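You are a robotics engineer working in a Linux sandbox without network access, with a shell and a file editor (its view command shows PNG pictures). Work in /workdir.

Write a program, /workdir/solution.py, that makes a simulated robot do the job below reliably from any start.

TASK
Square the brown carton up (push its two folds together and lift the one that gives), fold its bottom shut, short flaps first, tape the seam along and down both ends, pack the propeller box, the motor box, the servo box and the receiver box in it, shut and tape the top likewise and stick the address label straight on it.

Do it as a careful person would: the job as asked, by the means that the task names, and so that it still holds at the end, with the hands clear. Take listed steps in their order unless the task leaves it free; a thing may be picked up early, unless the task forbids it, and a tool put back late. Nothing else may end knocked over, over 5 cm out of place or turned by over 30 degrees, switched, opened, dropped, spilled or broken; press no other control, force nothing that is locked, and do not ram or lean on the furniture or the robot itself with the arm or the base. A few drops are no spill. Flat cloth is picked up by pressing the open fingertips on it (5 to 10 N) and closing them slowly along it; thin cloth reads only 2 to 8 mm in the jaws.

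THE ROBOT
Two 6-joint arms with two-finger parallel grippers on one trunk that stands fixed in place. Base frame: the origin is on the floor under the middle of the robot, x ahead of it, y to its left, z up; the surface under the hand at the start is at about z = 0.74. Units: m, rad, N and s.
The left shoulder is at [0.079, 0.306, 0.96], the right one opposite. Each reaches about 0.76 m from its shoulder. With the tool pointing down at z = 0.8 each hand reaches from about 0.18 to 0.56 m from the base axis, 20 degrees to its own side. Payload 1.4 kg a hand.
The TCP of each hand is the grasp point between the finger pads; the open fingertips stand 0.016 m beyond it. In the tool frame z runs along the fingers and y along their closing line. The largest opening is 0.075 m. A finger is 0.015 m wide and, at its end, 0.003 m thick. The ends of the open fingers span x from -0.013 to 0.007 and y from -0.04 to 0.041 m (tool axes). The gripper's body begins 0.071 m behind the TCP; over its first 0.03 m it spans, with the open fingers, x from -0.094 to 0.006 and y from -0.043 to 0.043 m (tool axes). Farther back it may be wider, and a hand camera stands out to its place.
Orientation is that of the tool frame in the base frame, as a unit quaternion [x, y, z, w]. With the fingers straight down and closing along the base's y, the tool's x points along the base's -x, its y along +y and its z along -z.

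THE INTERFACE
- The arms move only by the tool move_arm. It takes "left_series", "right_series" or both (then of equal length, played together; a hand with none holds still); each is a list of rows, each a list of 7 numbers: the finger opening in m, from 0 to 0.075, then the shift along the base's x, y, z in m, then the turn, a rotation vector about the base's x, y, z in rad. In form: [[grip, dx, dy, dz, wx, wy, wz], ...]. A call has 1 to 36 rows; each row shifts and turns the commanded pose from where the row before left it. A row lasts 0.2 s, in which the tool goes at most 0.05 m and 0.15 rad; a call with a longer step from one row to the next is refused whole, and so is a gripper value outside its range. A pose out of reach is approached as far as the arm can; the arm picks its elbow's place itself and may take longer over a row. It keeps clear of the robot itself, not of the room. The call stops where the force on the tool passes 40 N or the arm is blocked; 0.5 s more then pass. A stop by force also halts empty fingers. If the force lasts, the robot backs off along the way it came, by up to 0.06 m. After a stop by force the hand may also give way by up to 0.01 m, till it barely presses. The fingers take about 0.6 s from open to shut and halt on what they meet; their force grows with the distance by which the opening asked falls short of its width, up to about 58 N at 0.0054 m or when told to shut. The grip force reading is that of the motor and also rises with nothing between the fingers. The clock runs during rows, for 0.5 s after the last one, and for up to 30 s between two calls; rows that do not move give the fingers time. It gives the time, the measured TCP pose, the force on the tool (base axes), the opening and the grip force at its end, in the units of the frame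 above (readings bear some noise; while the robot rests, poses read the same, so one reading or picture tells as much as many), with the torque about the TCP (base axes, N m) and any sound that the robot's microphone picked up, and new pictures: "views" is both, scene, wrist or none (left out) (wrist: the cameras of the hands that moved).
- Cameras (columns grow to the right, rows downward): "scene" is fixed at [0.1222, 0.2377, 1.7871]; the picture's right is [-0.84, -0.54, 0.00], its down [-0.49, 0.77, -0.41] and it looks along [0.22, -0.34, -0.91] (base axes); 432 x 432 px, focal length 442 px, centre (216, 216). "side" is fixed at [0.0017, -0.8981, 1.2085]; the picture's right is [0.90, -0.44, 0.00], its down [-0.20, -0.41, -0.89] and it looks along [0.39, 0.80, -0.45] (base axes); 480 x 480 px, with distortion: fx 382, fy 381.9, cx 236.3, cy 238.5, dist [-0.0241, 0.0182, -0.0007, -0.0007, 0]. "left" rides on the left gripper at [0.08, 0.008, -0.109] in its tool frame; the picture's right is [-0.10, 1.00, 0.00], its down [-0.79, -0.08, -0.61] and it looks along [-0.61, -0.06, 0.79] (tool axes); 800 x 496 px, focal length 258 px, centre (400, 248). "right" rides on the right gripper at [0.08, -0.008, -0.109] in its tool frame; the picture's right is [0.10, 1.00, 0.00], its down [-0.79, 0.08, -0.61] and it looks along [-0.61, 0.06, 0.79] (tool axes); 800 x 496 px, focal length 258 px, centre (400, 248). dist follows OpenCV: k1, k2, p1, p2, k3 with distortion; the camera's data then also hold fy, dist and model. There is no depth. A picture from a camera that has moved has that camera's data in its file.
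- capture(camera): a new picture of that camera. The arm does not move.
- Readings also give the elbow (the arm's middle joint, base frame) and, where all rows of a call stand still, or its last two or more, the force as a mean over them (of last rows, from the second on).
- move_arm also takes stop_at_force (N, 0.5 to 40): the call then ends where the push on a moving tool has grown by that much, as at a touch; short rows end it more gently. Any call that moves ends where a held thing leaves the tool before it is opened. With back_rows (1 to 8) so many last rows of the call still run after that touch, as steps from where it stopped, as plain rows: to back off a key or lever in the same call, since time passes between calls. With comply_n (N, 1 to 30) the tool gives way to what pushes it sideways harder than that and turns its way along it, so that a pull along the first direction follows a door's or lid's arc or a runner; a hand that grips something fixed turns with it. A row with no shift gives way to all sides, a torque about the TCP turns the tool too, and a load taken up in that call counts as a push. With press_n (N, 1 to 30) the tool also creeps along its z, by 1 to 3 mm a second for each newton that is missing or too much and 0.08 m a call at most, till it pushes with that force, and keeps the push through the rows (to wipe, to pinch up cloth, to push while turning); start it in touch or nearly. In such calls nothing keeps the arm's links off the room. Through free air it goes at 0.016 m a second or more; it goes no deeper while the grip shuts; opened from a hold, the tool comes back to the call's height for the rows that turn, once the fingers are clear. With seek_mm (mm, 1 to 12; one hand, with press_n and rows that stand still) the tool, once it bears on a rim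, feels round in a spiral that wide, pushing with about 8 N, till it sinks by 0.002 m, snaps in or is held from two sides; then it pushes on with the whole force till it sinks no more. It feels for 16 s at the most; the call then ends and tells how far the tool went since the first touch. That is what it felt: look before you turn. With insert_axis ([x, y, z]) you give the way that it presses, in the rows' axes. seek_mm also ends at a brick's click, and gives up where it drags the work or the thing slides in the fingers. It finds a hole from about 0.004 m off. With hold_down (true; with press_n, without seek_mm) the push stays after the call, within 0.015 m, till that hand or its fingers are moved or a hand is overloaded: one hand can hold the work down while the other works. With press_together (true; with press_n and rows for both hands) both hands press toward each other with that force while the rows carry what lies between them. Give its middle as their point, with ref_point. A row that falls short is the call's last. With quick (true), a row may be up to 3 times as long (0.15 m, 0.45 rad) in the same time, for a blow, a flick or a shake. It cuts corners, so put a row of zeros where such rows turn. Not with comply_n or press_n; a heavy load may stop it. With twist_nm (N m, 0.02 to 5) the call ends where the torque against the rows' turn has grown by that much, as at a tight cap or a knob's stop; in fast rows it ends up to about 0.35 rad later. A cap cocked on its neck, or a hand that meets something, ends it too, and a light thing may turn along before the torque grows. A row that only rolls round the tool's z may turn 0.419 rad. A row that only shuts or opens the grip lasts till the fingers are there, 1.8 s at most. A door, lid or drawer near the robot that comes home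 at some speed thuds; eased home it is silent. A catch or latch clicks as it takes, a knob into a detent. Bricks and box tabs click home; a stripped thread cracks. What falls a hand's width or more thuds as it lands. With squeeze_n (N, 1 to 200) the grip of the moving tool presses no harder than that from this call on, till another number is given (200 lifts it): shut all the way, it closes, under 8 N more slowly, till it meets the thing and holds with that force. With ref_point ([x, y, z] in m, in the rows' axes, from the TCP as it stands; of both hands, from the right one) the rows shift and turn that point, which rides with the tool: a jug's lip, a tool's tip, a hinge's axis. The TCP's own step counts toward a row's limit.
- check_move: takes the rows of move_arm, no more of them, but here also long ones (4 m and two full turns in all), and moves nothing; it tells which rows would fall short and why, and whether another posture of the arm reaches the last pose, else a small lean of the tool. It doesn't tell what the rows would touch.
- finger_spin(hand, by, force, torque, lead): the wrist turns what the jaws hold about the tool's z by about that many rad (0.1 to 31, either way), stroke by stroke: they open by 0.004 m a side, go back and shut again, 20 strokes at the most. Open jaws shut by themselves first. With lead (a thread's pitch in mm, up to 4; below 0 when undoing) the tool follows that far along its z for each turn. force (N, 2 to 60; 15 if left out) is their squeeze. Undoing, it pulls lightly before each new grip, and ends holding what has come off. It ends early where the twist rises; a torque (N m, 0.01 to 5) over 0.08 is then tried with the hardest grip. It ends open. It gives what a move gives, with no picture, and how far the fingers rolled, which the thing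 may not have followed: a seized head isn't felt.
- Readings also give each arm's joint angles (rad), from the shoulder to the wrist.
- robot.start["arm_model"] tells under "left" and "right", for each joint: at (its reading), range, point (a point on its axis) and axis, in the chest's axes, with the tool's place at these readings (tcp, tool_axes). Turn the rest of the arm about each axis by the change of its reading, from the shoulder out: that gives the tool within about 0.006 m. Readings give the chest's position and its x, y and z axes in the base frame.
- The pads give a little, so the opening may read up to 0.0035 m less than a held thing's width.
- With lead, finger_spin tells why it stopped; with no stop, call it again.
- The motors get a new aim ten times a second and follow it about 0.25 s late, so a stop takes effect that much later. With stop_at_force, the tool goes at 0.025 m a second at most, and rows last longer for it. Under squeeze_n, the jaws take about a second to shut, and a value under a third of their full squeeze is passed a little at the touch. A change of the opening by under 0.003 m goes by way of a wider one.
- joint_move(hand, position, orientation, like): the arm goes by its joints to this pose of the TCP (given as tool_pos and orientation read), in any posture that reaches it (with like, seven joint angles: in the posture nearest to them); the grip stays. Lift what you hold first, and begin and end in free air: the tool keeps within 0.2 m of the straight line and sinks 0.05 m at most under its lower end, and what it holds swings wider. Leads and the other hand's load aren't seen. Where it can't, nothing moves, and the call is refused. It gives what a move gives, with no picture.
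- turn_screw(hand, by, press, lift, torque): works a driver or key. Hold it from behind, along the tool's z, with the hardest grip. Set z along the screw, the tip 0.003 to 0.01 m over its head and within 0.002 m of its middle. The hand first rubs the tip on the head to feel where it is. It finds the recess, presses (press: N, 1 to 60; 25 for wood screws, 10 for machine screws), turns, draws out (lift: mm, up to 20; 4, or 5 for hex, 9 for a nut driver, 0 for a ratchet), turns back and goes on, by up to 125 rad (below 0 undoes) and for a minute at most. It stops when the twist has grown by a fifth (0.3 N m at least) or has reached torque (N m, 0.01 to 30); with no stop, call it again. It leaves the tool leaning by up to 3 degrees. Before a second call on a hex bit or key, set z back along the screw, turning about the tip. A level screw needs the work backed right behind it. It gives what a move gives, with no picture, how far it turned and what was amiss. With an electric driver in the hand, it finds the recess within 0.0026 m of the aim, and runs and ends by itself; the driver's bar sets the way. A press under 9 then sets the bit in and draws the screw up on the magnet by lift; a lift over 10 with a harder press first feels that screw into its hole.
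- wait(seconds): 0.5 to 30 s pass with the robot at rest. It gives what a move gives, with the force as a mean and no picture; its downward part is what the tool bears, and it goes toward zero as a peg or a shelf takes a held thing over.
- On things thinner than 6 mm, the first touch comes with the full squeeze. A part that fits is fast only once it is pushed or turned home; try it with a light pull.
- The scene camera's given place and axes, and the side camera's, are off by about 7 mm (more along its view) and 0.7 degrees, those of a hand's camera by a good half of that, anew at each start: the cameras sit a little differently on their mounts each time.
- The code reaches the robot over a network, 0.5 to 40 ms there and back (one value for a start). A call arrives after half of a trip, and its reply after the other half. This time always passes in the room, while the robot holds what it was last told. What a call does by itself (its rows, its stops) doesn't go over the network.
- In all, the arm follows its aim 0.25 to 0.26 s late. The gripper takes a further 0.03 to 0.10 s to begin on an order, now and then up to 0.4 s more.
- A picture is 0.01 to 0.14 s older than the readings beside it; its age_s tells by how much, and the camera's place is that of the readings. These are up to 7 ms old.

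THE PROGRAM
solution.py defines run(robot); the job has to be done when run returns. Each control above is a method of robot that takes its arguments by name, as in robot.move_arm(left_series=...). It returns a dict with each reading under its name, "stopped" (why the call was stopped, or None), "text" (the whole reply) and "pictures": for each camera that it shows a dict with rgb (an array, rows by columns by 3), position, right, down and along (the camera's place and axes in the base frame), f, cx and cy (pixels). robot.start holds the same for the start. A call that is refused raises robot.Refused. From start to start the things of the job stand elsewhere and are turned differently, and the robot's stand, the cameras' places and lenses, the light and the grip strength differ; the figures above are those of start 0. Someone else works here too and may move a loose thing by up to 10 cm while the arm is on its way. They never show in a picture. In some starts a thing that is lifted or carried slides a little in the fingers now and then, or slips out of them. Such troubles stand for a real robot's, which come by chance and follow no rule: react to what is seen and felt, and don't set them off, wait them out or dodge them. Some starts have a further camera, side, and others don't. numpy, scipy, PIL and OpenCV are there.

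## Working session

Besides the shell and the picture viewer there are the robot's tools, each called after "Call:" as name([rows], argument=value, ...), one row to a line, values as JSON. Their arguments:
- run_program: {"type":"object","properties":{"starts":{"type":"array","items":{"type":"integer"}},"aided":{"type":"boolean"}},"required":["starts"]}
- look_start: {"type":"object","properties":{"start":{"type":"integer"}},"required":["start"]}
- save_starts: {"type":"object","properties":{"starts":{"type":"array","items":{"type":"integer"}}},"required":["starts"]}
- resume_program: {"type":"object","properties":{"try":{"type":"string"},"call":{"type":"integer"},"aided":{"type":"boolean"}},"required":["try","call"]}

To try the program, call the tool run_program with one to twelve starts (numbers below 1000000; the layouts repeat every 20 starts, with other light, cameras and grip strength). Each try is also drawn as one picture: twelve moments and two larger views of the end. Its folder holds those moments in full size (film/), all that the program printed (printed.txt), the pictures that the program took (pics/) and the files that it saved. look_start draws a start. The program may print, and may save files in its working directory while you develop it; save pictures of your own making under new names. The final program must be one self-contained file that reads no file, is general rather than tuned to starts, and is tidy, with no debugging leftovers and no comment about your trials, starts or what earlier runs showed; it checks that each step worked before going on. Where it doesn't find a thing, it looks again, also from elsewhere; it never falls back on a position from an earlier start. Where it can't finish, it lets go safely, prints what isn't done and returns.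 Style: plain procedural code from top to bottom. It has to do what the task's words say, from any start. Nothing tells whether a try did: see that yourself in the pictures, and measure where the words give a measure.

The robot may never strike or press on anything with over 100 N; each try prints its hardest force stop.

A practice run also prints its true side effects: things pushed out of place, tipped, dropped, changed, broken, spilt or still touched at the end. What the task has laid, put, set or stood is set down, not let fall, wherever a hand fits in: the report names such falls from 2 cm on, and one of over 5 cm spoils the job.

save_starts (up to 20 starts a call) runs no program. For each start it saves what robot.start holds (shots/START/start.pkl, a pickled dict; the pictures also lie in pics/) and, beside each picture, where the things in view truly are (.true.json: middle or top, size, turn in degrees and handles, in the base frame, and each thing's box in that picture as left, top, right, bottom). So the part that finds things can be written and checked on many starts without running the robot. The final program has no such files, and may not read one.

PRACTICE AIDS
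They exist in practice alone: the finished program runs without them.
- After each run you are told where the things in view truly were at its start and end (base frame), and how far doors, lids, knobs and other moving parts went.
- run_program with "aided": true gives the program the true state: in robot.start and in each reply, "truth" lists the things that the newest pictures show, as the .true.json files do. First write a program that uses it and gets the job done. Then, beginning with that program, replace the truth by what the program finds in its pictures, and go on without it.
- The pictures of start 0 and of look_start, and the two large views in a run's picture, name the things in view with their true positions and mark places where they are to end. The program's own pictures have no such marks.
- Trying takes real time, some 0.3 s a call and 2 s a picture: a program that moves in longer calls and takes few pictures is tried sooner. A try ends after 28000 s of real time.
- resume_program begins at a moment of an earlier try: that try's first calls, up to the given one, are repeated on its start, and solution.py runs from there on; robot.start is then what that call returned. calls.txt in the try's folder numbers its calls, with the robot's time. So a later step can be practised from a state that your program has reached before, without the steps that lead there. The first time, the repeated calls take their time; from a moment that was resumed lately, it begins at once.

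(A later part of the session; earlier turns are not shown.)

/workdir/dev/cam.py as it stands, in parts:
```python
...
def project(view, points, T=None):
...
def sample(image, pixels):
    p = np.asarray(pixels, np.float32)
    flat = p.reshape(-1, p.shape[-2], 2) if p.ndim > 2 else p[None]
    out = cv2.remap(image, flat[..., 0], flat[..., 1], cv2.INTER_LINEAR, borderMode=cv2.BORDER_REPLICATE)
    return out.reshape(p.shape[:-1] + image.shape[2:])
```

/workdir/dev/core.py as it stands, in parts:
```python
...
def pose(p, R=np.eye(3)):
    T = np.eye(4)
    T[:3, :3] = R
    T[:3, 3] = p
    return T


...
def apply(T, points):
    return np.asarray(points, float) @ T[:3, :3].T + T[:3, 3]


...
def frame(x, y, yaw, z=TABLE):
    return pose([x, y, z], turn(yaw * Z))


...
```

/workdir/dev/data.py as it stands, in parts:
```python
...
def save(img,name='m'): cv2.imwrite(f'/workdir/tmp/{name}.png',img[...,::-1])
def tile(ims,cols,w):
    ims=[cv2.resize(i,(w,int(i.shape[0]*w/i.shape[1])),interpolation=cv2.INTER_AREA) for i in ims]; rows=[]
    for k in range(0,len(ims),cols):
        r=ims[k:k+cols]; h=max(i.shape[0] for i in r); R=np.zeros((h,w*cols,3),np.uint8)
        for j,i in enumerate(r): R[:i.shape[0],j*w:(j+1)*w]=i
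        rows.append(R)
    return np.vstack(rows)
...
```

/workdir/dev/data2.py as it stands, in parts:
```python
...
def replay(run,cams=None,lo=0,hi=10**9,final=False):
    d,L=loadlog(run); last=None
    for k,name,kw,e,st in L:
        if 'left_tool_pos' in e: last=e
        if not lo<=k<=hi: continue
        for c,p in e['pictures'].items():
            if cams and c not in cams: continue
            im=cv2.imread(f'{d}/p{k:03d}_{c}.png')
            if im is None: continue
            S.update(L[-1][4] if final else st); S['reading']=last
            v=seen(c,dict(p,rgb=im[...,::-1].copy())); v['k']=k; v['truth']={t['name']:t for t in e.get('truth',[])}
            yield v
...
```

```bash
cd /workdir; for n in 047 048 053 056 057; do echo "=== $n"; cat runs/${n}_start2/solution.py | tail -n +3; done
```

```text
=== 047
import tape
def standing(tag,*flaps):
    C=tc(tag); F=S['F']=frame(*C[:2,3],heading(C)); S['world']['carton']=carton_blocks(F,0.1863,*flaps); return F
def run(robot):
    boot(robot,'021',90); robot=S['robot']; top=0.1863; robot.quiet=True
    G=pose([0.3497,-0.4614,0.769],rot(Z,-13))
    DBG[0]=lambda a,m: (tc(f'{np.round(a,2)} {np.round(m*1e3).astype(int).tolist()}'),len(a)>1 and on_walls())
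    tumble(tc(),np.array([0.38,-0.15,np.radians(3)]),False)
    F=standing('up') if 'dry' not in os.getcwd() else frame(0.38,-0.15,0.05); mark('up0')
    set_square(F,top,np.array([0.37,-0.15,np.radians(30)]))
    F=standing('up') if 'dry' not in os.getcwd() else frame(0.37,-0.15,0.52); S['F']=F; mark('up')
    assert 'dry' in os.getcwd() or abs(thing('brown carton left wall')['now']-90)<7
    crease(short_pose,F,top,(0,15,30,50,70,90,110,130,150),3,20); F=standing('short',0,0,85,85) if 'dry' not in os.getcwd() else F; mark('short')
    crease(long_pose,F,top,(0,10,20,35,50,70,90),5,25); F=standing('long',53,53,90,90) if 'dry' not in os.getcwd() else F; mark('long')
    travel('left',parking('left')); travel('right',pose([0.3,-0.46,0.93],aim(-Z,-X)),OPEN); snap('right')
    if 'dry' not in os.getcwd(): G=true_gun()
    S['world']['gun']=gun_blocks(G)
    for d in range(0,90,5):
        G2=G@pose(ROLL)@pose([0,0,0],rot(Z,d))@pose(-ROLL)
        if joints('right',G2@WORK_HOLD)[1]>0.15: break
    take_gun(G,SHIFT_HOLD)
    go('right',shifted(G@SHIFT_HOLD,0.025*Z),speed=0.06)
    go('right',shifted(G2@SHIFT_HOLD,0.025*Z),speed=0.1)
    put_gun(G2,SHIFT_HOLD); snap('right')
    G2=S['G']=true_gun() if 'dry' not in os.getcwd() else G2
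    take_gun(G2,WORK_HOLD); S['hold']=WORK_HOLD
    go('right',shifted(G2@WORK_HOLD,0.05*Z),speed=0.06); mark('gun')
    def dbg(*a):
        print(*[np.round(v,3) for v in a if not isinstance(v,str)],S['reading'].get('heard'))
        if isinstance(a[0],str): show(a[0],('scene','side')); mark(a[0])
    tape.dbg=dbg
    tape_seam(F,top); mark('taped')
    F=standing('taped',90,90,90,90)
    travel('right',shifted(G2@WORK_HOLD,0.1*Z),pace=0.7)
    spy(apply(F,[0,END,top-0.03]),F[:3,:3]@[0.1,0.22,0.1]); show('spy',('left','side','scene'))
=== 048
import tape
def standing(tag,*flaps):
    C=tc(tag); F=S['F']=frame(*C[:2,3],heading(C)); S['world']['carton']=carton_blocks(F,0.1863,*flaps); return F
def run(robot):
    boot(robot,'047',151); robot=S['robot']; top=0.1863; robot.quiet=True
    G=pose([0.3497,-0.4614,0.769],rot(Z,-13))
    F=standing('long',53,53,90,90)
    travel('left',parking('left')); travel('right',pose([0.3,-0.46,0.93],aim(-Z,-X)),OPEN); snap('right')
    if 'dry' not in os.getcwd(): G=true_gun()
    S['world']['gun']=gun_blocks(G)
    for d in range(0,90,5):
        G2=G@pose(ROLL)@pose([0,0,0],rot(Z,d))@pose(-ROLL)
        if joints('right',G2@WORK_HOLD)[1]>0.15: break
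    take_gun(G,SHIFT_HOLD)
    go('right',shifted(G@SHIFT_HOLD,0.025*Z),speed=0.06)
    go('right',shifted(G2@SHIFT_HOLD,0.025*Z),speed=0.1)
    put_gun(G2,SHIFT_HOLD); snap('right')
    G2=S['G']=true_gun() if 'dry' not in os.getcwd() else G2
    take_gun(G2,WORK_HOLD); S['hold']=WORK_HOLD
    go('right',shifted(G2@WORK_HOLD,0.05*Z),speed=0.06); mark('gun')
    def dbg(*a):
        print(*[np.round(v,3) for v in a if not isinstance(v,str)],S['reading'].get('heard'))
        if isinstance(a[0],str): show(a[0],('scene','side')); mark(a[0])
    tape.dbg=dbg
    tape_seam(F,top); mark('taped')
    F=standing('taped',90,90,90,90)
    travel('right',shifted(G2@WORK_HOLD,0.1*Z),pace=0.7)
    spy(apply(F,[0,END,top-0.03]),F[:3,:3]@[0.1,0.22,0.1]); show('spy',('left','side','scene'))
=== 053
def run(robot):
    boot(robot,'051',220); robot=S['robot']; top=0.1863; robot.quiet=True
    C=tc('taped'); F=S['F']=frame(*C[:2,3],heading(C)); S['world']['carton']=carton_blocks(F,top,90,90,90,90)
    G2=S['G']
    travel('right',shifted(G2@WORK_HOLD,0.05*Z),pace=0.7)
    put_gun(shifted(G2,[0.03,-0.0,0]),WORK_HOLD); travel('right',parking('right')); mark('gun down')
    t=thing('address label'); print(t,thing('label feeder'))
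    L=pose(t['centre'],rot(Z,t['yaw'])); f=thing('label feeder'); S['world']['feeder']=[block(frame(*f['centre'][:2],np.radians(f['yaw'])),(-0.07,-0.07,0),(0.07,0.07,0.08))]
    for d in ([-0.17,0.0,0.06],[-0.12,0.13,0.06],[-0.06,0.02,0.17],[-0.1,-0.12,0.08]):
        try: spy(L[:3,3]+[-0.02,0,0],np.array(d)); snap('left')
        except Trouble as e: print(e)
=== 056
def run(robot):
    boot(robot,'053',230); robot=S['robot']; robot.quiet=True
    C=tc('taped'); true_world(); aided_setup(2)
    tumble(C,np.array([0.385,-0.18,np.radians(8)]),True); mark('lying')
    C=tc('lying',('scene','side')) if not DRY else frame(0.385,-0.18,np.radians(8))@pose([0,0,0.0885],rot(Y,270))
    tumble(C,np.array([0.38,-0.15,np.radians(28)]),True)
    for h in HANDS: travel(h,parking(h))
    C=tc('upright',('scene','side')) if not DRY else frame(0.38,-0.15,np.radians(30)); mark('upright')
    DBG[0]=print
    height={0.036:0.007,-0.024:0.007}
    for name,lane in zip(BOXES,(0.036,-0.024,-0.024,0.036)):
        F=S['F']=frame(*C[:2,3],heading(C)); S['world']['carton']=carton_blocks(F,0.1045)
        height[lane]=stow(name,F,lane,height[lane])
        if not DRY: C=tc(name,('scene','right')); inside(F)
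        travel('right',parking('right')); mark(name)
=== 057
def run(robot):
    boot(robot,'056',410); robot=S['robot']; robot.quiet=True; top=0.1045
    F=standing('packed',top)
    DBG[0]=lambda *a: tc(str(a),('side','scene'))
    fold_short(F,top,dict(left=100,right=135)); mark('short')
    F=standing('short',top,0,0,60,60); inside(F)
    fold_long(F,top); mark('long')
    F=standing('long',top,50,50,90,90); snap('side')
```

```bash
cd /workdir; for n in 060 062 065; do echo "=== $n"; cat runs/${n}_start2/solution.py | tail -n +3; done; grep -v "    pics" runs/047_start2/log.txt | cut -c1-200 | head -60
```

```text
=== 060
def run(robot):
    boot(robot,'057',418); robot=S['robot']; robot.quiet=True; top=0.1045
    DBG[0]=lambda *a: tc(str(a),('side','scene'))
    F=standing('short',top,0,0,60,60); inside(F)
    fold_long(F,top,True); mark('long')
    F=standing('long',top,50,50,90,90); snap('side')
=== 062
def run(robot):
    boot(robot,'060',473); robot=S['robot']; robot.quiet=True; top=0.1045
    F=standing('long',top,53,53,90,90)
    G=pose([0.387,-0.451,0.769],rot(Z,21)); S['world']['gun']=gun_blocks(G)
    travel('left',parking('left'))
    DBG[0]=lambda *a: snap('right')
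    take_gun(G,WORK_HOLD); S['hold']=WORK_HOLD; snap('right')
    go('right',shifted(G@WORK_HOLD,0.05*Z),speed=0.06); snap('right'); mark('gun')
    def dbg(*a):
        print(*[np.round(v,3) for v in a if not isinstance(v,str)],S['reading'].get('heard'),np.round(force('right')))
        if isinstance(a[0],str) or a[0][4]>5: tc('',('side',))
    DBG[0]=dbg
    tape_on(F,top); snap('right'); mark('on')
    tape_along(F,top); mark('along')
    tape_off(F,top); mark('taped')
    F=standing('taped',top,90,90,90,90)
    travel('right',shifted(G@WORK_HOLD,0.05*Z),pace=0.7)
    put_gun(G,WORK_HOLD); travel('right',parking('right')); mark('gun down')
    spy(apply(F,[0,END,top-0.03]),F[:3,:3]@[0.05,0.2,0.12]); snap('left','scene','side')
=== 065
def lab(tag,*cams):
    snap(*cams); t=[t for t in S['truth'] if 'address' in t['name']]; print(tag,[(u['centre'],u['yaw'],u['tilt'],u['foot_top_z']) for u in t],fingertip(measured('left')).round(3),gap('left'),force('left'))
def run(robot):
    boot(robot,'062',558); robot=S['robot']; robot.quiet=True; top=0.1045
    F=standing('taped',top,90,90,90,90)
    L=pose([0.58,0.195,0.812],rot(Z,-13))
    at=lambda x,z,b=25: L@tip([x-0.04,0,z],axes(0,90-b,90))
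    travel('left',at(-0.045,0),0.05); lead=settle({'left':at(-0.045,0)})['left']; lab('before','left')
    spy(np.array([0.57,0.19,0.83]),np.array([0.0,-0.25,0.07]),'right')
    go('left',shifted(at(-0.002,0),lead),speed=0.05); lead=settle({'left':at(0,0)})['left']; lab('at','right','left')
    go('left',aimed('left'),grip=0,squeeze_n=200); lab('shut','right'); mark('pinched')
    for x,z in ((0.002,0.012),(0.006,0.025),(0.014,0.045),(0.022,0.065),(0.025,0.085),(0.0,0.11)):
        go('left',shifted(at(x,z),lead),speed=0.03); lab((x,z),'right')
    mark('peeled'); lab('end','left')
resumed; off by [array([0. , 0.4, 0.1]), array([-0.1,  0.1,  0. ])]
        at [ 0.384 -0.153  0.089] yaw -13.4 phi 90.0 side 0.4 
       [-1  0] [[2, 7, -6], [0, 0, 0]] at [ 0.385 -0.155  0.089] yaw -13.7 phi 90.1 side 0.2 
             l tips [[-26, 0, 22], [37, -1, -16]] body [84 13 91] aerr [ 2.7 -0.1  5.5] r tips [[0, 4, 1]] body [ 89  42 -67] aerr [-6.2 -0.6  1.5]
       [0.   0.02] [[5, 8, 2], [1, 1, 3]] at [ 0.382 -0.155  0.102] yaw -13.2 phi 91.8 side -1.0 BW=92 LW=88 RW=88
             l tips [[-24, -1, 21], [40, -1, -17]] body [86 14 90] aerr [3.  0.9 4.4] r tips [[1, 3, 1]] body [ 92  41 -64] aerr [-6.1 -0.5  1.5]
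       [0.33 0.02] [[-6, 10, -5], [3, 1, 2]] at [ 0.383 -0.156  0.166] yaw -9.3 phi 118.5 side -1.4 BW=88 LW=92 RW=92
             l tips [[-22, 1, 22], [42, 0, -17]] body [89  7 91] aerr [ 4.1 -0.7  4. ] r tips [[0, 3, 0]] body [67 49 40] aerr [-6.8 -2.2  1.9]
       [0.67 0.02] [[-4, 9, -1], [2, 2, 0]] at [ 0.378 -0.154  0.183] yaw -2.1 phi 149.4 side -0.7 
             l tips [[-21, 1, 21], [43, 1, -17]] body [90 11 90] aerr [ 4.1 -0.2  2.5] r tips [[3, 3, 2]] body [37 47 75] aerr [-6.9 -3.2  2.2]
       [1.   0.02] [[-2, 7, 4], [5, 1, -1]] at [ 0.371 -0.152  0.156] yaw 3.1 phi 180.3 side -0.2 
             l tips [[-21, 0, 21], [43, 0, -17]] body [89 11 90] aerr [3.6 0.5 1.3] r tips [[4, 4, 7]] body [-7 46 87] aerr [-6.8 -3.4  2. ]
       [1.   0.02] [[0, 7, 0], [1, 1, -1]] at [ 0.372 -0.152  0.148] yaw 3.9 phi 181.9 side 1.0 
             l tips [[-21, 0, 22], [42, 0, -17]] body [ 19  13 132] aerr [3.8 1.8 1.8] r tips [[4, 4, 7]] body [-9 45 87] aerr [-6.8 -3.4  2.1]
       [1.   0.01] [[2, 6, 0], [2, 0, -2]] at [ 0.37  -0.151  0.14 ] yaw 4.2 phi 181.8 side 0.6 
             l tips [[-22, 0, 21], [41, 0, -18]] body [90 11 88] aerr [4.  2.8 1.8] r tips [[4, 4, 6]] body [-8 45 87] aerr [-6.6 -2.6  2.1]
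       [1. 0.] [[2, 3, 2], [-4, 5, 2]] at [ 0.372 -0.15   0.136] yaw 4.3 phi 180.0 side -0.0 BW=92 LW=88 RW=88
             l tips [[-22, 3, 24], [41, 3, -17]] body [ 23  13 133] aerr [-1.3 -0.2 -0.1] r tips [[8, 10, 3]] body [-3 51 83] aerr [-1.4  0.3  0.3]
       up at [ 0.372 -0.151  0.136] yaw 4.4 phi 179.9 side 0.1 BW=92 LW=88 RW=88
== MARK up0 call 114 wall 36
       [0] [2, 2] at [ 0.371 -0.151  0.137] yaw 5.0 phi 180.0 side 0.1 LB=-21 RB=2
       [1] [2, 2] at [ 0.367 -0.143  0.138] yaw 30.4 phi 180.0 side 0.8 LB=-21
       up at [ 0.371 -0.151  0.136] yaw 30.4 phi 180.0 side -0.0 BW=92 LB=-6 LW=88 RW=88
== MARK up call 134 wall 79
       short at [ 0.375 -0.15   0.136] yaw 28.3 phi 180.0 side -0.0 BB=-2 BW=92 FB=-2 LB=92 LW=88 RB=90 RW=88
== MARK short call 142 wall 127
       long at [ 0.37  -0.149  0.136] yaw 31.0 phi 180.0 side -0.0 BB=53 BT=2 BW=92 FB=53 LB=92 LW=88 RB=90 RW=88
== MARK long call 151 wall 171
#153 t=265.7 R e=[-138  323   33] a=62.0 F=[0 0 2] g=0.075  {'right hand out of reach, approached as far as the arm can': "row 8 (row 8: the arm would meet the robot's body; short by 0.013 m and 0.087
```

```bash
cd /workdir; grep -v "    pics" runs/062_start2/log.txt | cut -c1-200 | grep -v "^        at" | head -50; grep -v "    pics" runs/020_start2/log.txt | grep -i "bent\|back\|free\|^(" | cut -c1-160; df -h /workdir | tail -1; du -sh runs
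```

```text
resumed; off by [array([0. , 0.4, 0. ]), array([0., 0., 0.])]
       long at [ 0.364 -0.159  0.052] yaw 24.8 phi 0.1 side 0.0 BT=52 BW=92 FB=90 FT=53 LT=89 LW=88 RB=90 RT=89 RW=88
== MARK gun call 489 wall 19
[ -0.124   0.043 -90.    120.      0.      0.015] [-0.004 -0.146  0.045] [0.002 0.    0.   ] None [ 2. -2. -7.]
[ -0.124   0.043 -90.    120.      0.      0.004] [-0.001 -0.137  0.043] [ 0.003  0.    -0.002] None [ 3. -2. -6.]
#497 t=831.5 R e=[ 15 -32  -2] a=16.1 F=[ 4 -9 -3] g=0.0219  {'heard': 'rip'}
[ -0.124   0.043 -90.    120.      8.   ] [-0.    -0.129  0.044] [ 0.003  0.    -0.002] rip [ 4. -9. -3.]
#499 t=833.3 R e=[ 15 -31  -4] a=15.9 F=[ 4 -8 -7] g=0.0219  {'heard': 'snap, rip'}
[ -0.124   0.088 -90.    120.      8.   ] [ 0.    -0.129  0.088] [ 0.003  0.    -0.002] snap, rip [ 4. -8. -7.]
#501 t=834.9 R e=[ 12 -28   2] a=12.5 F=[ 6 -8 -4] g=0.0219  {'heard': 'rip'}
[ -0.124   0.102 -90.    112.      7.   ] [ 0.003 -0.124  0.11 ] [ 0.001  0.    -0.002] rip [ 6. -8. -4.]
[ -0.124   0.108 -90.    112.      7.   ] [ 0.    -0.123  0.114] [ 0.001  0.    -0.002] None [ 4. -6. -3.]
[ -0.124   0.114 -90.    112.      7.   ] [-0.02  -0.071  0.135] [ 0.013  0.    -0.002] None [-0.  0. -7.]
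[ -0.104   0.108   0.    100.      0.      0.004] [ 0.015 -0.098  0.131] [0.004 0.    0.   ] None [ 3. -2. -3.]
#508 t=841.1 R e=[ 0 -2 12] a=4.6 F=[ 2 -1  5] g=0.0219  {'heard': 'rip'}
[-0.1    0.108  0.    90.     9.   ] [-0.002 -0.09   0.115] [0.005 0.    0.   ] rip [ 2. -1.  5.]
#510 t=843.3 R e=[ 3 -2 21] a=6.2 F=[ 1 -2  7] g=0.0219  {'heard': 'rip'}
[-0.07   0.108  0.    82.     9.   ] [-0.002 -0.063  0.113] [0.006 0.    0.   ] rip [ 1. -2.  7.]
#512 t=845.0 R e=[ 4 -1 23] a=7.1 F=[2 0 7] g=0.0219  {'heard': 'rip'}
[-0.04   0.108  0.    80.     9.   ] [-0.001 -0.038  0.113] [0.007 0.    0.   ] rip [ 2. -0.  7.]
== MARK on call 517 wall 90
#518 t=855.9 R e=[-1 -3 10] a=3.8 F=[ 0 -2  4] g=0.0218  {'heard': 'rip, rip, rip'}
[ 0.02   0.108  0.    60.     9.   ] [-0.003  0.016  0.111] [0.009 0.    0.   ] rip, rip, rip [ 0. -2.  4.]
#520 t=860.1 R e=[ -4 -10  -5] a=4.7 F=[ 0 -3  3] g=0.0218  {'heard': 'rip, rip'}
[ 0.08   0.108  0.    34.     8.   ] [0.004 0.081 0.108] [0.007 0.    0.   ] rip, rip [ 0. -3.  3.]
== MARK along call 527 wall 122
#528 t=872.8 R e=[-3 -7 -2] a=3.7 F=[ 0 -3  2] g=0.0218  {'heard': 'rip'}
[ 0.095  0.108  0.    34.     8.   ] [0.007 0.101 0.109] [ 0.002 -0.001  0.   ] rip [ 0. -3.  2.]
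#530 t=874.1 R e=[-3 -4 -1] a=2.2 F=[ 0 -2  0] g=0.0218  {'heard': 'rip'}
[ 0.115  0.108  0.    34.     7.   ] [0.006 0.126 0.109] [-0.001 -0.001  0.   ] rip [-0. -2.  0.]
[ 0.124  0.108  0.    34.     7.   ] [0.004 0.149 0.097] [-0.004 -0.001  0.   ] None [-1. -4. -4.]
[ 0.124  0.073 90.    34.     0.     0.004] [-0.004  0.143  0.069] [-0.002  0.     0.   ] None [-0. -2. -3.]
#535 t=879.0 R e=[-9 26 -5] a=20.2 F=[-5  7 -3] g=0.0221  {'heard': 'rip'}
[ 0.124  0.069 90.    34.     8.   ] [-0.002  0.135  0.069] [-0.001  0.     0.003] rip [-5.  7. -3.]
[ 0.124  0.052 90.    34.     8.   ] [0.    0.131 0.06 ] [-0.001  0.     0.003] None [-8.  8.  0.]
#539 t=881.5 R e=[-10  29  -1] a=18.4 F=[-6  8  1] g=0.0221  {'heard': 'rip, snap, rip'}
[ 0.124  0.035 90.    34.     8.   ] [0.001 0.131 0.044] [-0.001  0.     0.003] rip, snap, rip [-6.  8.  1.]
rip, snap, rip [-6.  8.  1.]
[ 0.124  0.035 90.    34.     0.     0.004] [-0.001  0.14   0.041] [-0.001  0.     0.003] None [ 0. -2. -2.]
[ 0.124  0.035 90.    66.     1.   ] [0.005 0.137 0.044] [-0.004  0.     0.003] None [ 0.  5. -4.]
#546 t=895.2 R e=[ -5  -2 -10] a=1.6 F=[ 0  1 -7] g=0.0217  {'heard': 'snap'}
[ 0.124  0.168 90.    70.     0.     0.06 ] [-0.     0.199  0.173] [-0.004  0.     0.003] snap [ 0.  1. -7.]
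== MARK taped call 547 wall 161
       taped at [ 0.372 -0.177  0.052] yaw 23.9 phi 359.9 side -0.0 BT=90 BW=92 FT=90 LT=90 LW=88 RT=90
#554 t=910.8 R e=[-9 -5  6] a=0.8 F=[-2  0  0] g=0.0217  {'right hand out of reach, approached as far as the arm can': 'row 3 (row 3: joint 6 at its end (1 is at the shoulder); short by 0.008 m and 0.
== MARK gun down call 558 wall 182
spy 0.44999999999999996
(0, 0.0075, 18) [array([ -0.2, 206.5,  -2.5]), array([   1.7, -206.8,    6.9])]
(0, 0.0055, 24) [array([ -0.1, 206.5,  -2.4]), array([   0.2, -207.7,    5.4])]
(0, 0.004, 26) [array([ -0.6, 209.3,  -2.8]), array([   0.8, -205.3,    3.8])]
(0, 0.0065, 24) [array([ -0.3, 211.5,  -2.7]), array([  -0.5, -202.4,    8. ])]
       ('bent', 120) wall 10.5 [0.417, -0.008, 0.742] -103.0 0 [  1 323 199] [ -4 -46 139] 
       back wall 10.5 [0.417, -0.008, 0.742] -103.0 0 [  1 323 199] [   6 -135  147] 
       ('bent', 140) wall 10.5 [0.417, -0.008, 0.742] -103.0 0 [  0 324 199] [ -4   0 108] 
       back wall 10.5 [0.417, -0.008, 0.742] -103.0 0 [  0 324 199] [   5 -135  146] 
       ('bent', 150) wall 10.5 [0.417, -0.008, 0.742] -103.0 0 [  0 324 199] [-2 17 85] 
       back wall 10.5 [0.417, -0.008, 0.742] -103.0 0 [  0 324 199] [   5 -135  147] 
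       free wall 10.5 [0.417, -0.008, 0.742] -103.0 0 [  0 324 199] [   1 -123  207] 
== MARK free call 119 wall 88
/dev/vda        252G  2.4G   79G   3% /
845M	runs
```

```bash
cd /workdir; python3 dev/mont.py 62 3 400 $(ls runs/062_start2/ | grep -o "^p[0-9]*" | tail -3 | sed 's/p//') ; ls runs/062_start2/*.png | tail -3; cat runs/066_start2/log.txt | grep -v "    pics" | cut -c1-220
```

```text
(1200, 400)
runs/062_start2/p560_left.png
runs/062_start2/p561_scene.png
runs/062_start2/p562_side.png
resumed; off by [array([-0.1,  0.3,  0.1]), array([0. , 0. , 0.1])]
above [(array([ 8., -4., 47.]), 1, 39, [0.862, 0.929])] [-20.  -1.  74.] 0.0002 [-0.7  0.5  0.6] [ 0.5 -0.9  0.2] None
(0.02, 0.055) [(array([10., -4., 29.]), 1, 38, [0.845, 0.91])] [-19.   0.  55.] 0.0002 [-0.1 -0.3 -1. ] [ 0.9  0.  -0.1] None
(0.01, 0.04) [(array([ 5., -6., 23.]), 1, 29, [0.845, 0.897])] [-30.  -1.  40.] 0.0002 [-0.7 -0.3  1.5] [ 1.1 -0.7 -0.1] None
(0.003, 0.022) [(array([ 0., -6., 14.]), 1, 17, [0.845, 0.879])] [-37.  -1.  22.] 0.0002 [-0.5  0.2  2. ] [ 1.8 -0.1 -0.2] None
(0, 0.01) [(array([-1., -6.,  8.]), 1, 7, [0.845, 0.868])] [-40.  -1.  11.] 0.0002 [-0.1 -0.1  1.9] [ 1.  -0.8  0.3] None
('dab', 0.043) [(array([-1., -6.,  8.]), 0, 10, [0.844, 0.868])] [-39.  -1.  12.] 0.0002 [-0.9  0.5  1.1] [-0.1  1.   8.7] None
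('dab', 0.014) [(array([-1., -6.,  8.]), 0, 11, [0.845, 0.868])] [-39.  -1.  12.] 0.0002 [-1.   0.8  0.1] [-2.6 -0.5  9.5] None
== MARK held call 609 wall 50
open [(array([-1., -5.,  6.]), 0, 12, [0.844, 0.863])] [-39.  -2.  13.] 0.014 [-0.7  1.   1.5] [ 0.7  0.3 11. ] None
back [(array([-2., -5.,  2.]), 0, 10, [0.844, 0.856])] [-60.  -1.  14.] 0.014 [ 1.1 -2.3 -1.1] [ 1.8 -0.1 10.9] None
away [(array([-2., -5.,  2.]), 0, 9, [0.844, 0.855])] [-97.  -0.  42.] 0.014 [ 1.6 -2.3 -1.7] [ 2.  -0.6 10.4] None
('dab', -0.014) [(array([-3., -6., -3.]), 0, 0, [0.844, 0.845])] [-585.  111.  114.] 0.014 [-0.6 -0.1 -1.3] [ 1.9  0.5 12.7] None
('dab', -0.043) [(array([-3., -6., -3.]), 0, 0, [0.844, 0.845])] [-585.  111.  115.] 0.014 [-1.5 -1.  -0.8] [ 0.3  0.6 11.6] None
end [(array([-3., -6., -3.]), 0, 0, [0.844, 0.845])] [-585.  111.  115.] 0.014 [ 0.2 -0.4 -0.2] [-0.2 -0.4 -2.1] None
        at [ 0.372 -0.177  0.052] yaw 23.8 phi 0.1 side 0.0 BT=90 BW=92 FT=90 LT=90 RT=90 RW=88
== MARK labelled call 631 wall 82
```

View /workdir/tmp/m.png

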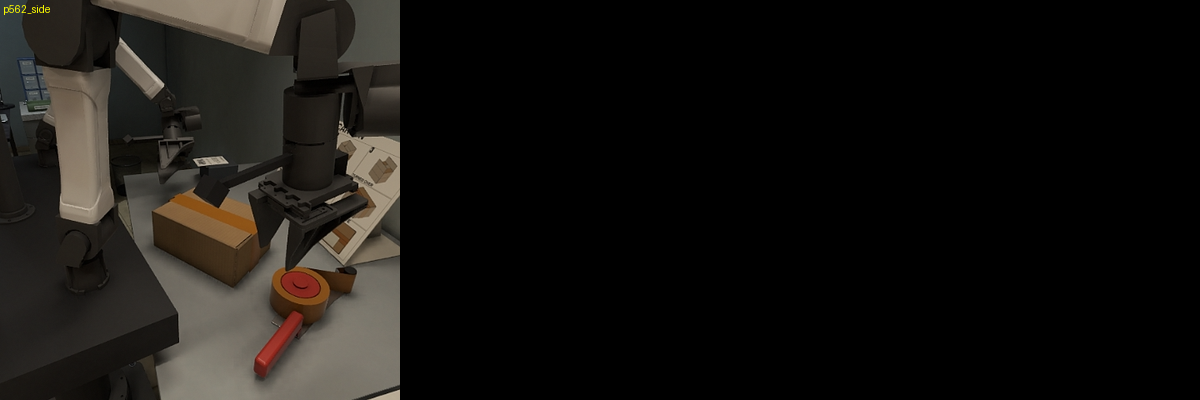

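```bash
cd /workdir; ls runs/008_start2/*.png | head -30; python3 - <<'E'
from PIL import Image
a=Image.open('/workdir/runs/008_start2/pics/'+sorted(__import__('os').listdir('/workdir/runs/008_start2/pics'))[0]) if 0 else None
import glob
fs=sorted(glob.glob('/workdir/runs/008_start2/p*_right.png'))+sorted(glob.glob('/workdir/runs/008_start2/p*_left.png'))
ims=[Image.open(f).convert('RGB').resize((400,248)) for f in fs[:16]]
M=Image.new('RGB',(1600,248*4))
for i,im in enumerate(ims): M.paste(im,(400*(i%4),248*(i//4)))
M.save('/workdir/tmp/m.png'); print(fs[:16])
E
```

```text
runs/008_start2/film.png
runs/008_start2/p000_left.png
runs/008_start2/p000_right.png
runs/008_start2/p000_scene.png
runs/008_start2/p000_side.png
runs/008_start2/p002_scene.png
runs/008_start2/p004_left.png
runs/008_start2/p006_left.png
runs/008_start2/p008_left.png
runs/008_start2/p010_left.png
runs/008_start2/p012_left.png
runs/008_start2/p014_left.png
runs/008_start2/p016_left.png
runs/008_start2/p018_left.png
runs/008_start2/p021_right.png
runs/008_start2/p023_right.png
runs/008_start2/p025_right.png
runs/008_start2/p027_right.png
runs/008_start2/p029_right.png
runs/008_start2/p031_right.png
runs/008_start2/p033_right.png
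runs/008_start2/p035_right.png
runs/008_start2/p041_left.png
runs/008_start2/p042_right.png
runs/008_start2/p045_side.png
runs/008_start2/p046_scene.png
runs/008_start2/p048_side.png
runs/008_start2/p049_scene.png
runs/008_start2/p051_side.png
runs/008_start2/p052_scene.png
['/workdir/runs/008_start2/p000_right.png', '/workdir/runs/008_start2/p021_right.png', '/workdir/runs/008_start2/p023_right.png', '/workdir/runs/008_start2/p025_right.png', '/workdir/runs/008_start2/p027_right.png', '/workdir/runs/008_start2/p029_right.png', '/workdir/runs/008_start2/p031_right.png', '/workdir/runs/008_start2/p033_right.png', '/workdir/runs/008_start2/p035_right.png', '/workdir/runs/008_start2/p042_right.png', '/workdir/runs/008_start2/p000_left.png', '/workdir/runs/008_start2/p004_left.png', '/workdir/runs/008_start2/p006_left.png', '/workdir/runs/008_start2/p008_left.png', '/workdir/runs/008_start2/p010_left.png', '/workdir/runs/008_start2/p012_left.png']
```

View /workdir/tmp/m.png

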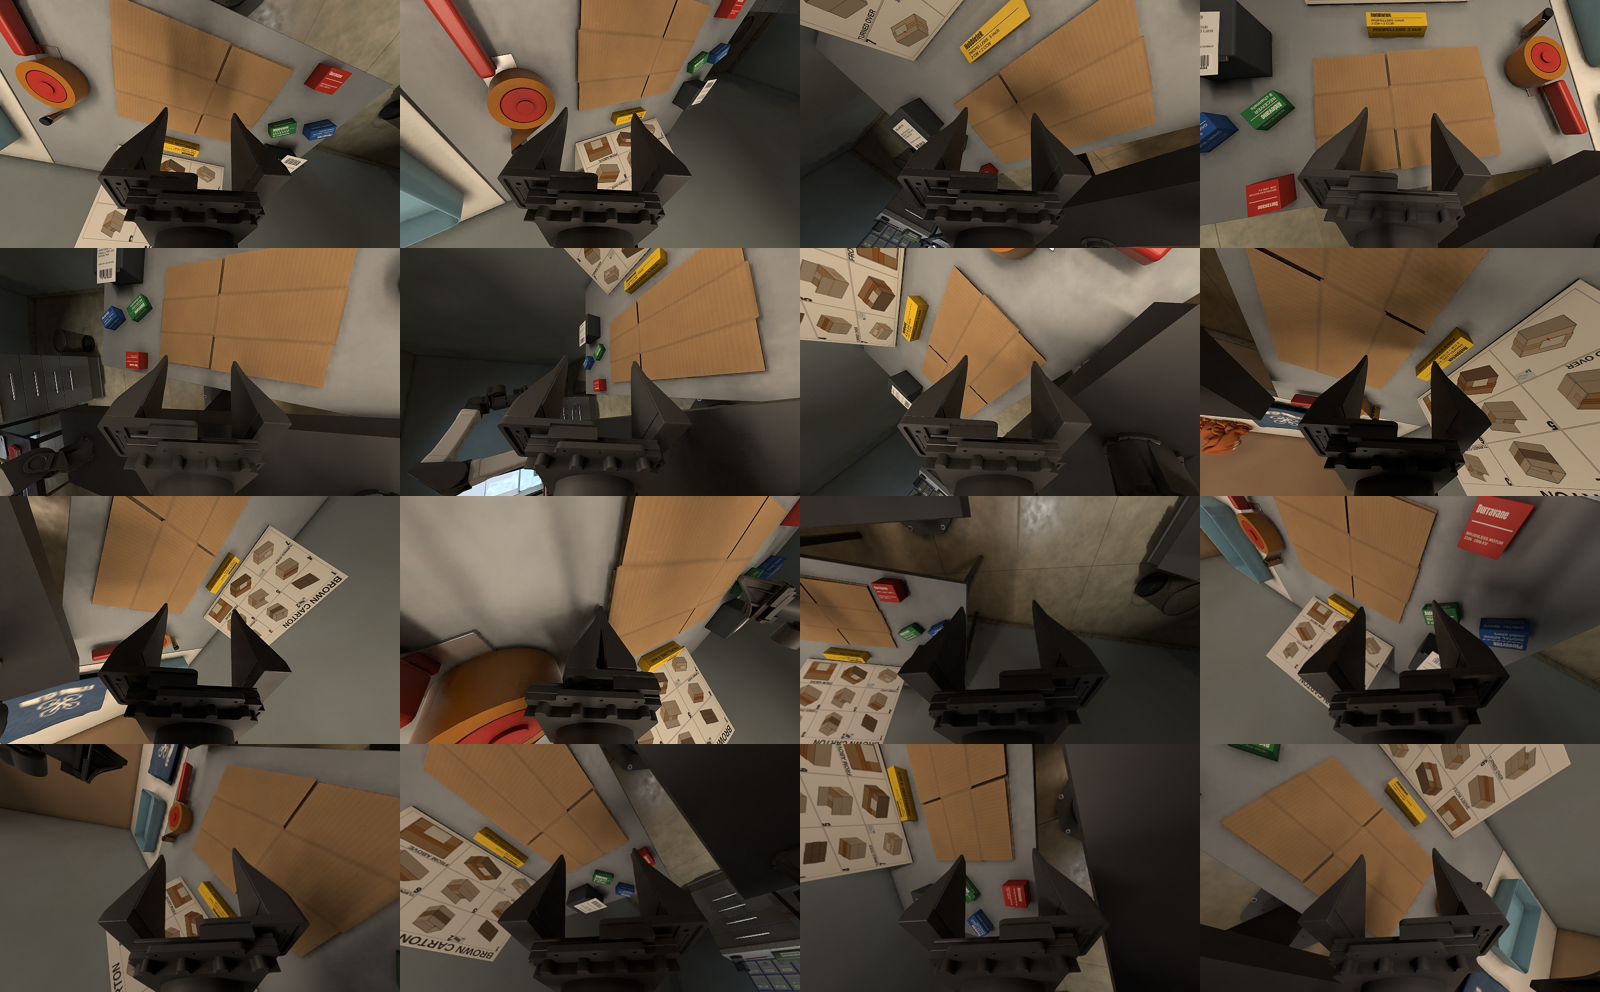

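```bash
cd /workdir/dev; python3 - <<'E'
from data2 import *
K=frame(0.3827,-0.122,-0.2183); P=K@pose([0.262,0,0],rot(Y,18))
u,v=np.meshgrid(np.arange(0.2,-0.2,-0.0005),np.arange(0.3,0.0,-0.0005))
pts=apply(P,np.dstack([0*u,u,v]))
ims=[]
for w in replay(8,('left','right'),4,35,True):
    if w['k'] in(4,8,16,35): ims.append(sample(cv2.resize(w['rgb'],None,fx=2,fy=2,interpolation=cv2.INTER_CUBIC),project(w,pts)*2+0.5))
save(np.clip(tile(ims,2,800)*1.4,0,255).astype(np.uint8))
E
```

```text
Traceback (most recent call last):
  File "<stdin>", line 6, in <module>
  File "/workdir/dev/data2.py", line 14, in replay
    v=seen(c,dict(p,rgb=im[...,::-1].copy())); v['k']=k; v['truth']={t['name']:t for t in e.get('truth',[])}
  File "/workdir/dev/survey.py", line 20, in seen
    loads = [apply(measured(h), cuboid(b[:3] - b[3], b[:3] + b[3])) for h in HANDS for b in S["load"][h]]
                                                                                            ~^^^^^^^^
KeyError: 'load'
```

View /workdir/tmp/m.png

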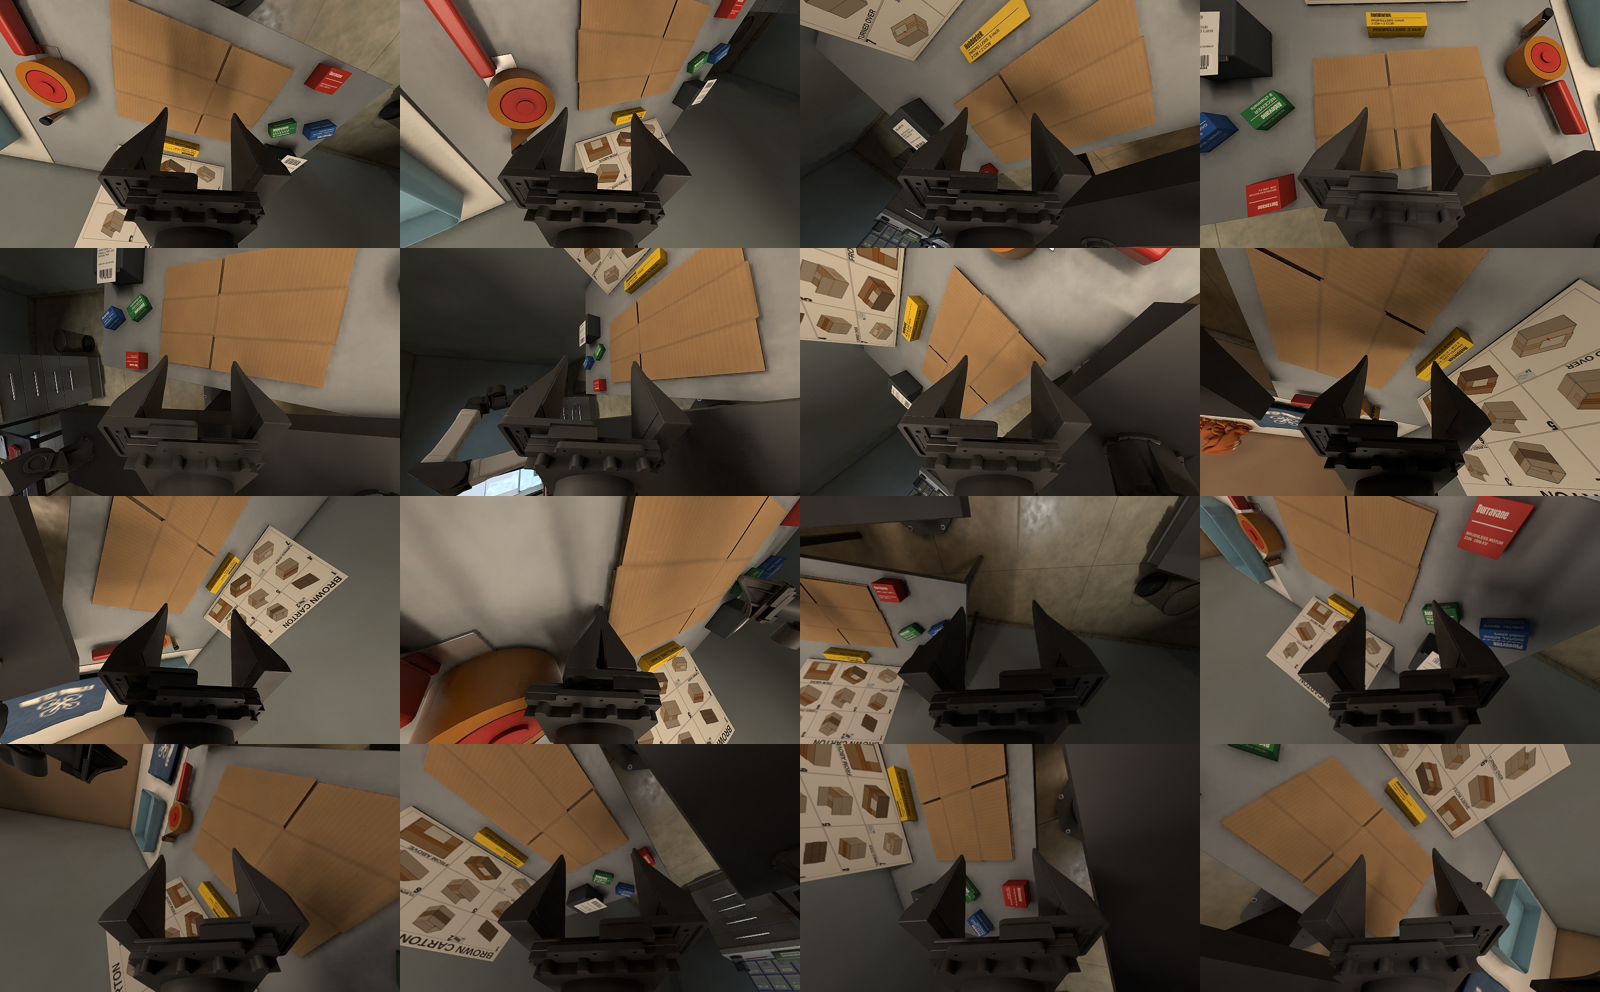

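```bash
cd /workdir/dev; sed -i "s/S.update(L\[-1\]\[4\] if final else st); S\['reading'\]=last/S.update(load={h:NO_LOAD for h in HANDS}); S.update(L[-1][4] if final else st); S['reading']=last/" data2.py; python3 - <<'E'
from data2 import *
K=frame(0.3827,-0.122,-0.2183); P=K@pose([0.262,0,0],rot(Y,18))
u,v=np.meshgrid(np.arange(0.22,-0.22,-0.0007),np.arange(0.33,0.0,-0.0007))
pts=apply(P,np.dstack([0*u,u,v]))
ims=[]
for w in replay(8,('left','right'),4,35,True):
    if w['k'] in(4,8,16,35): ims.append(sample(cv2.resize(w['rgb'],None,fx=2,fy=2,interpolation=cv2.INTER_CUBIC),project(w,pts)*2+0.5))
save(np.clip(tile(ims,2,628)*1.4,0,255).astype(np.uint8))
E
```

```text
(no output)
```

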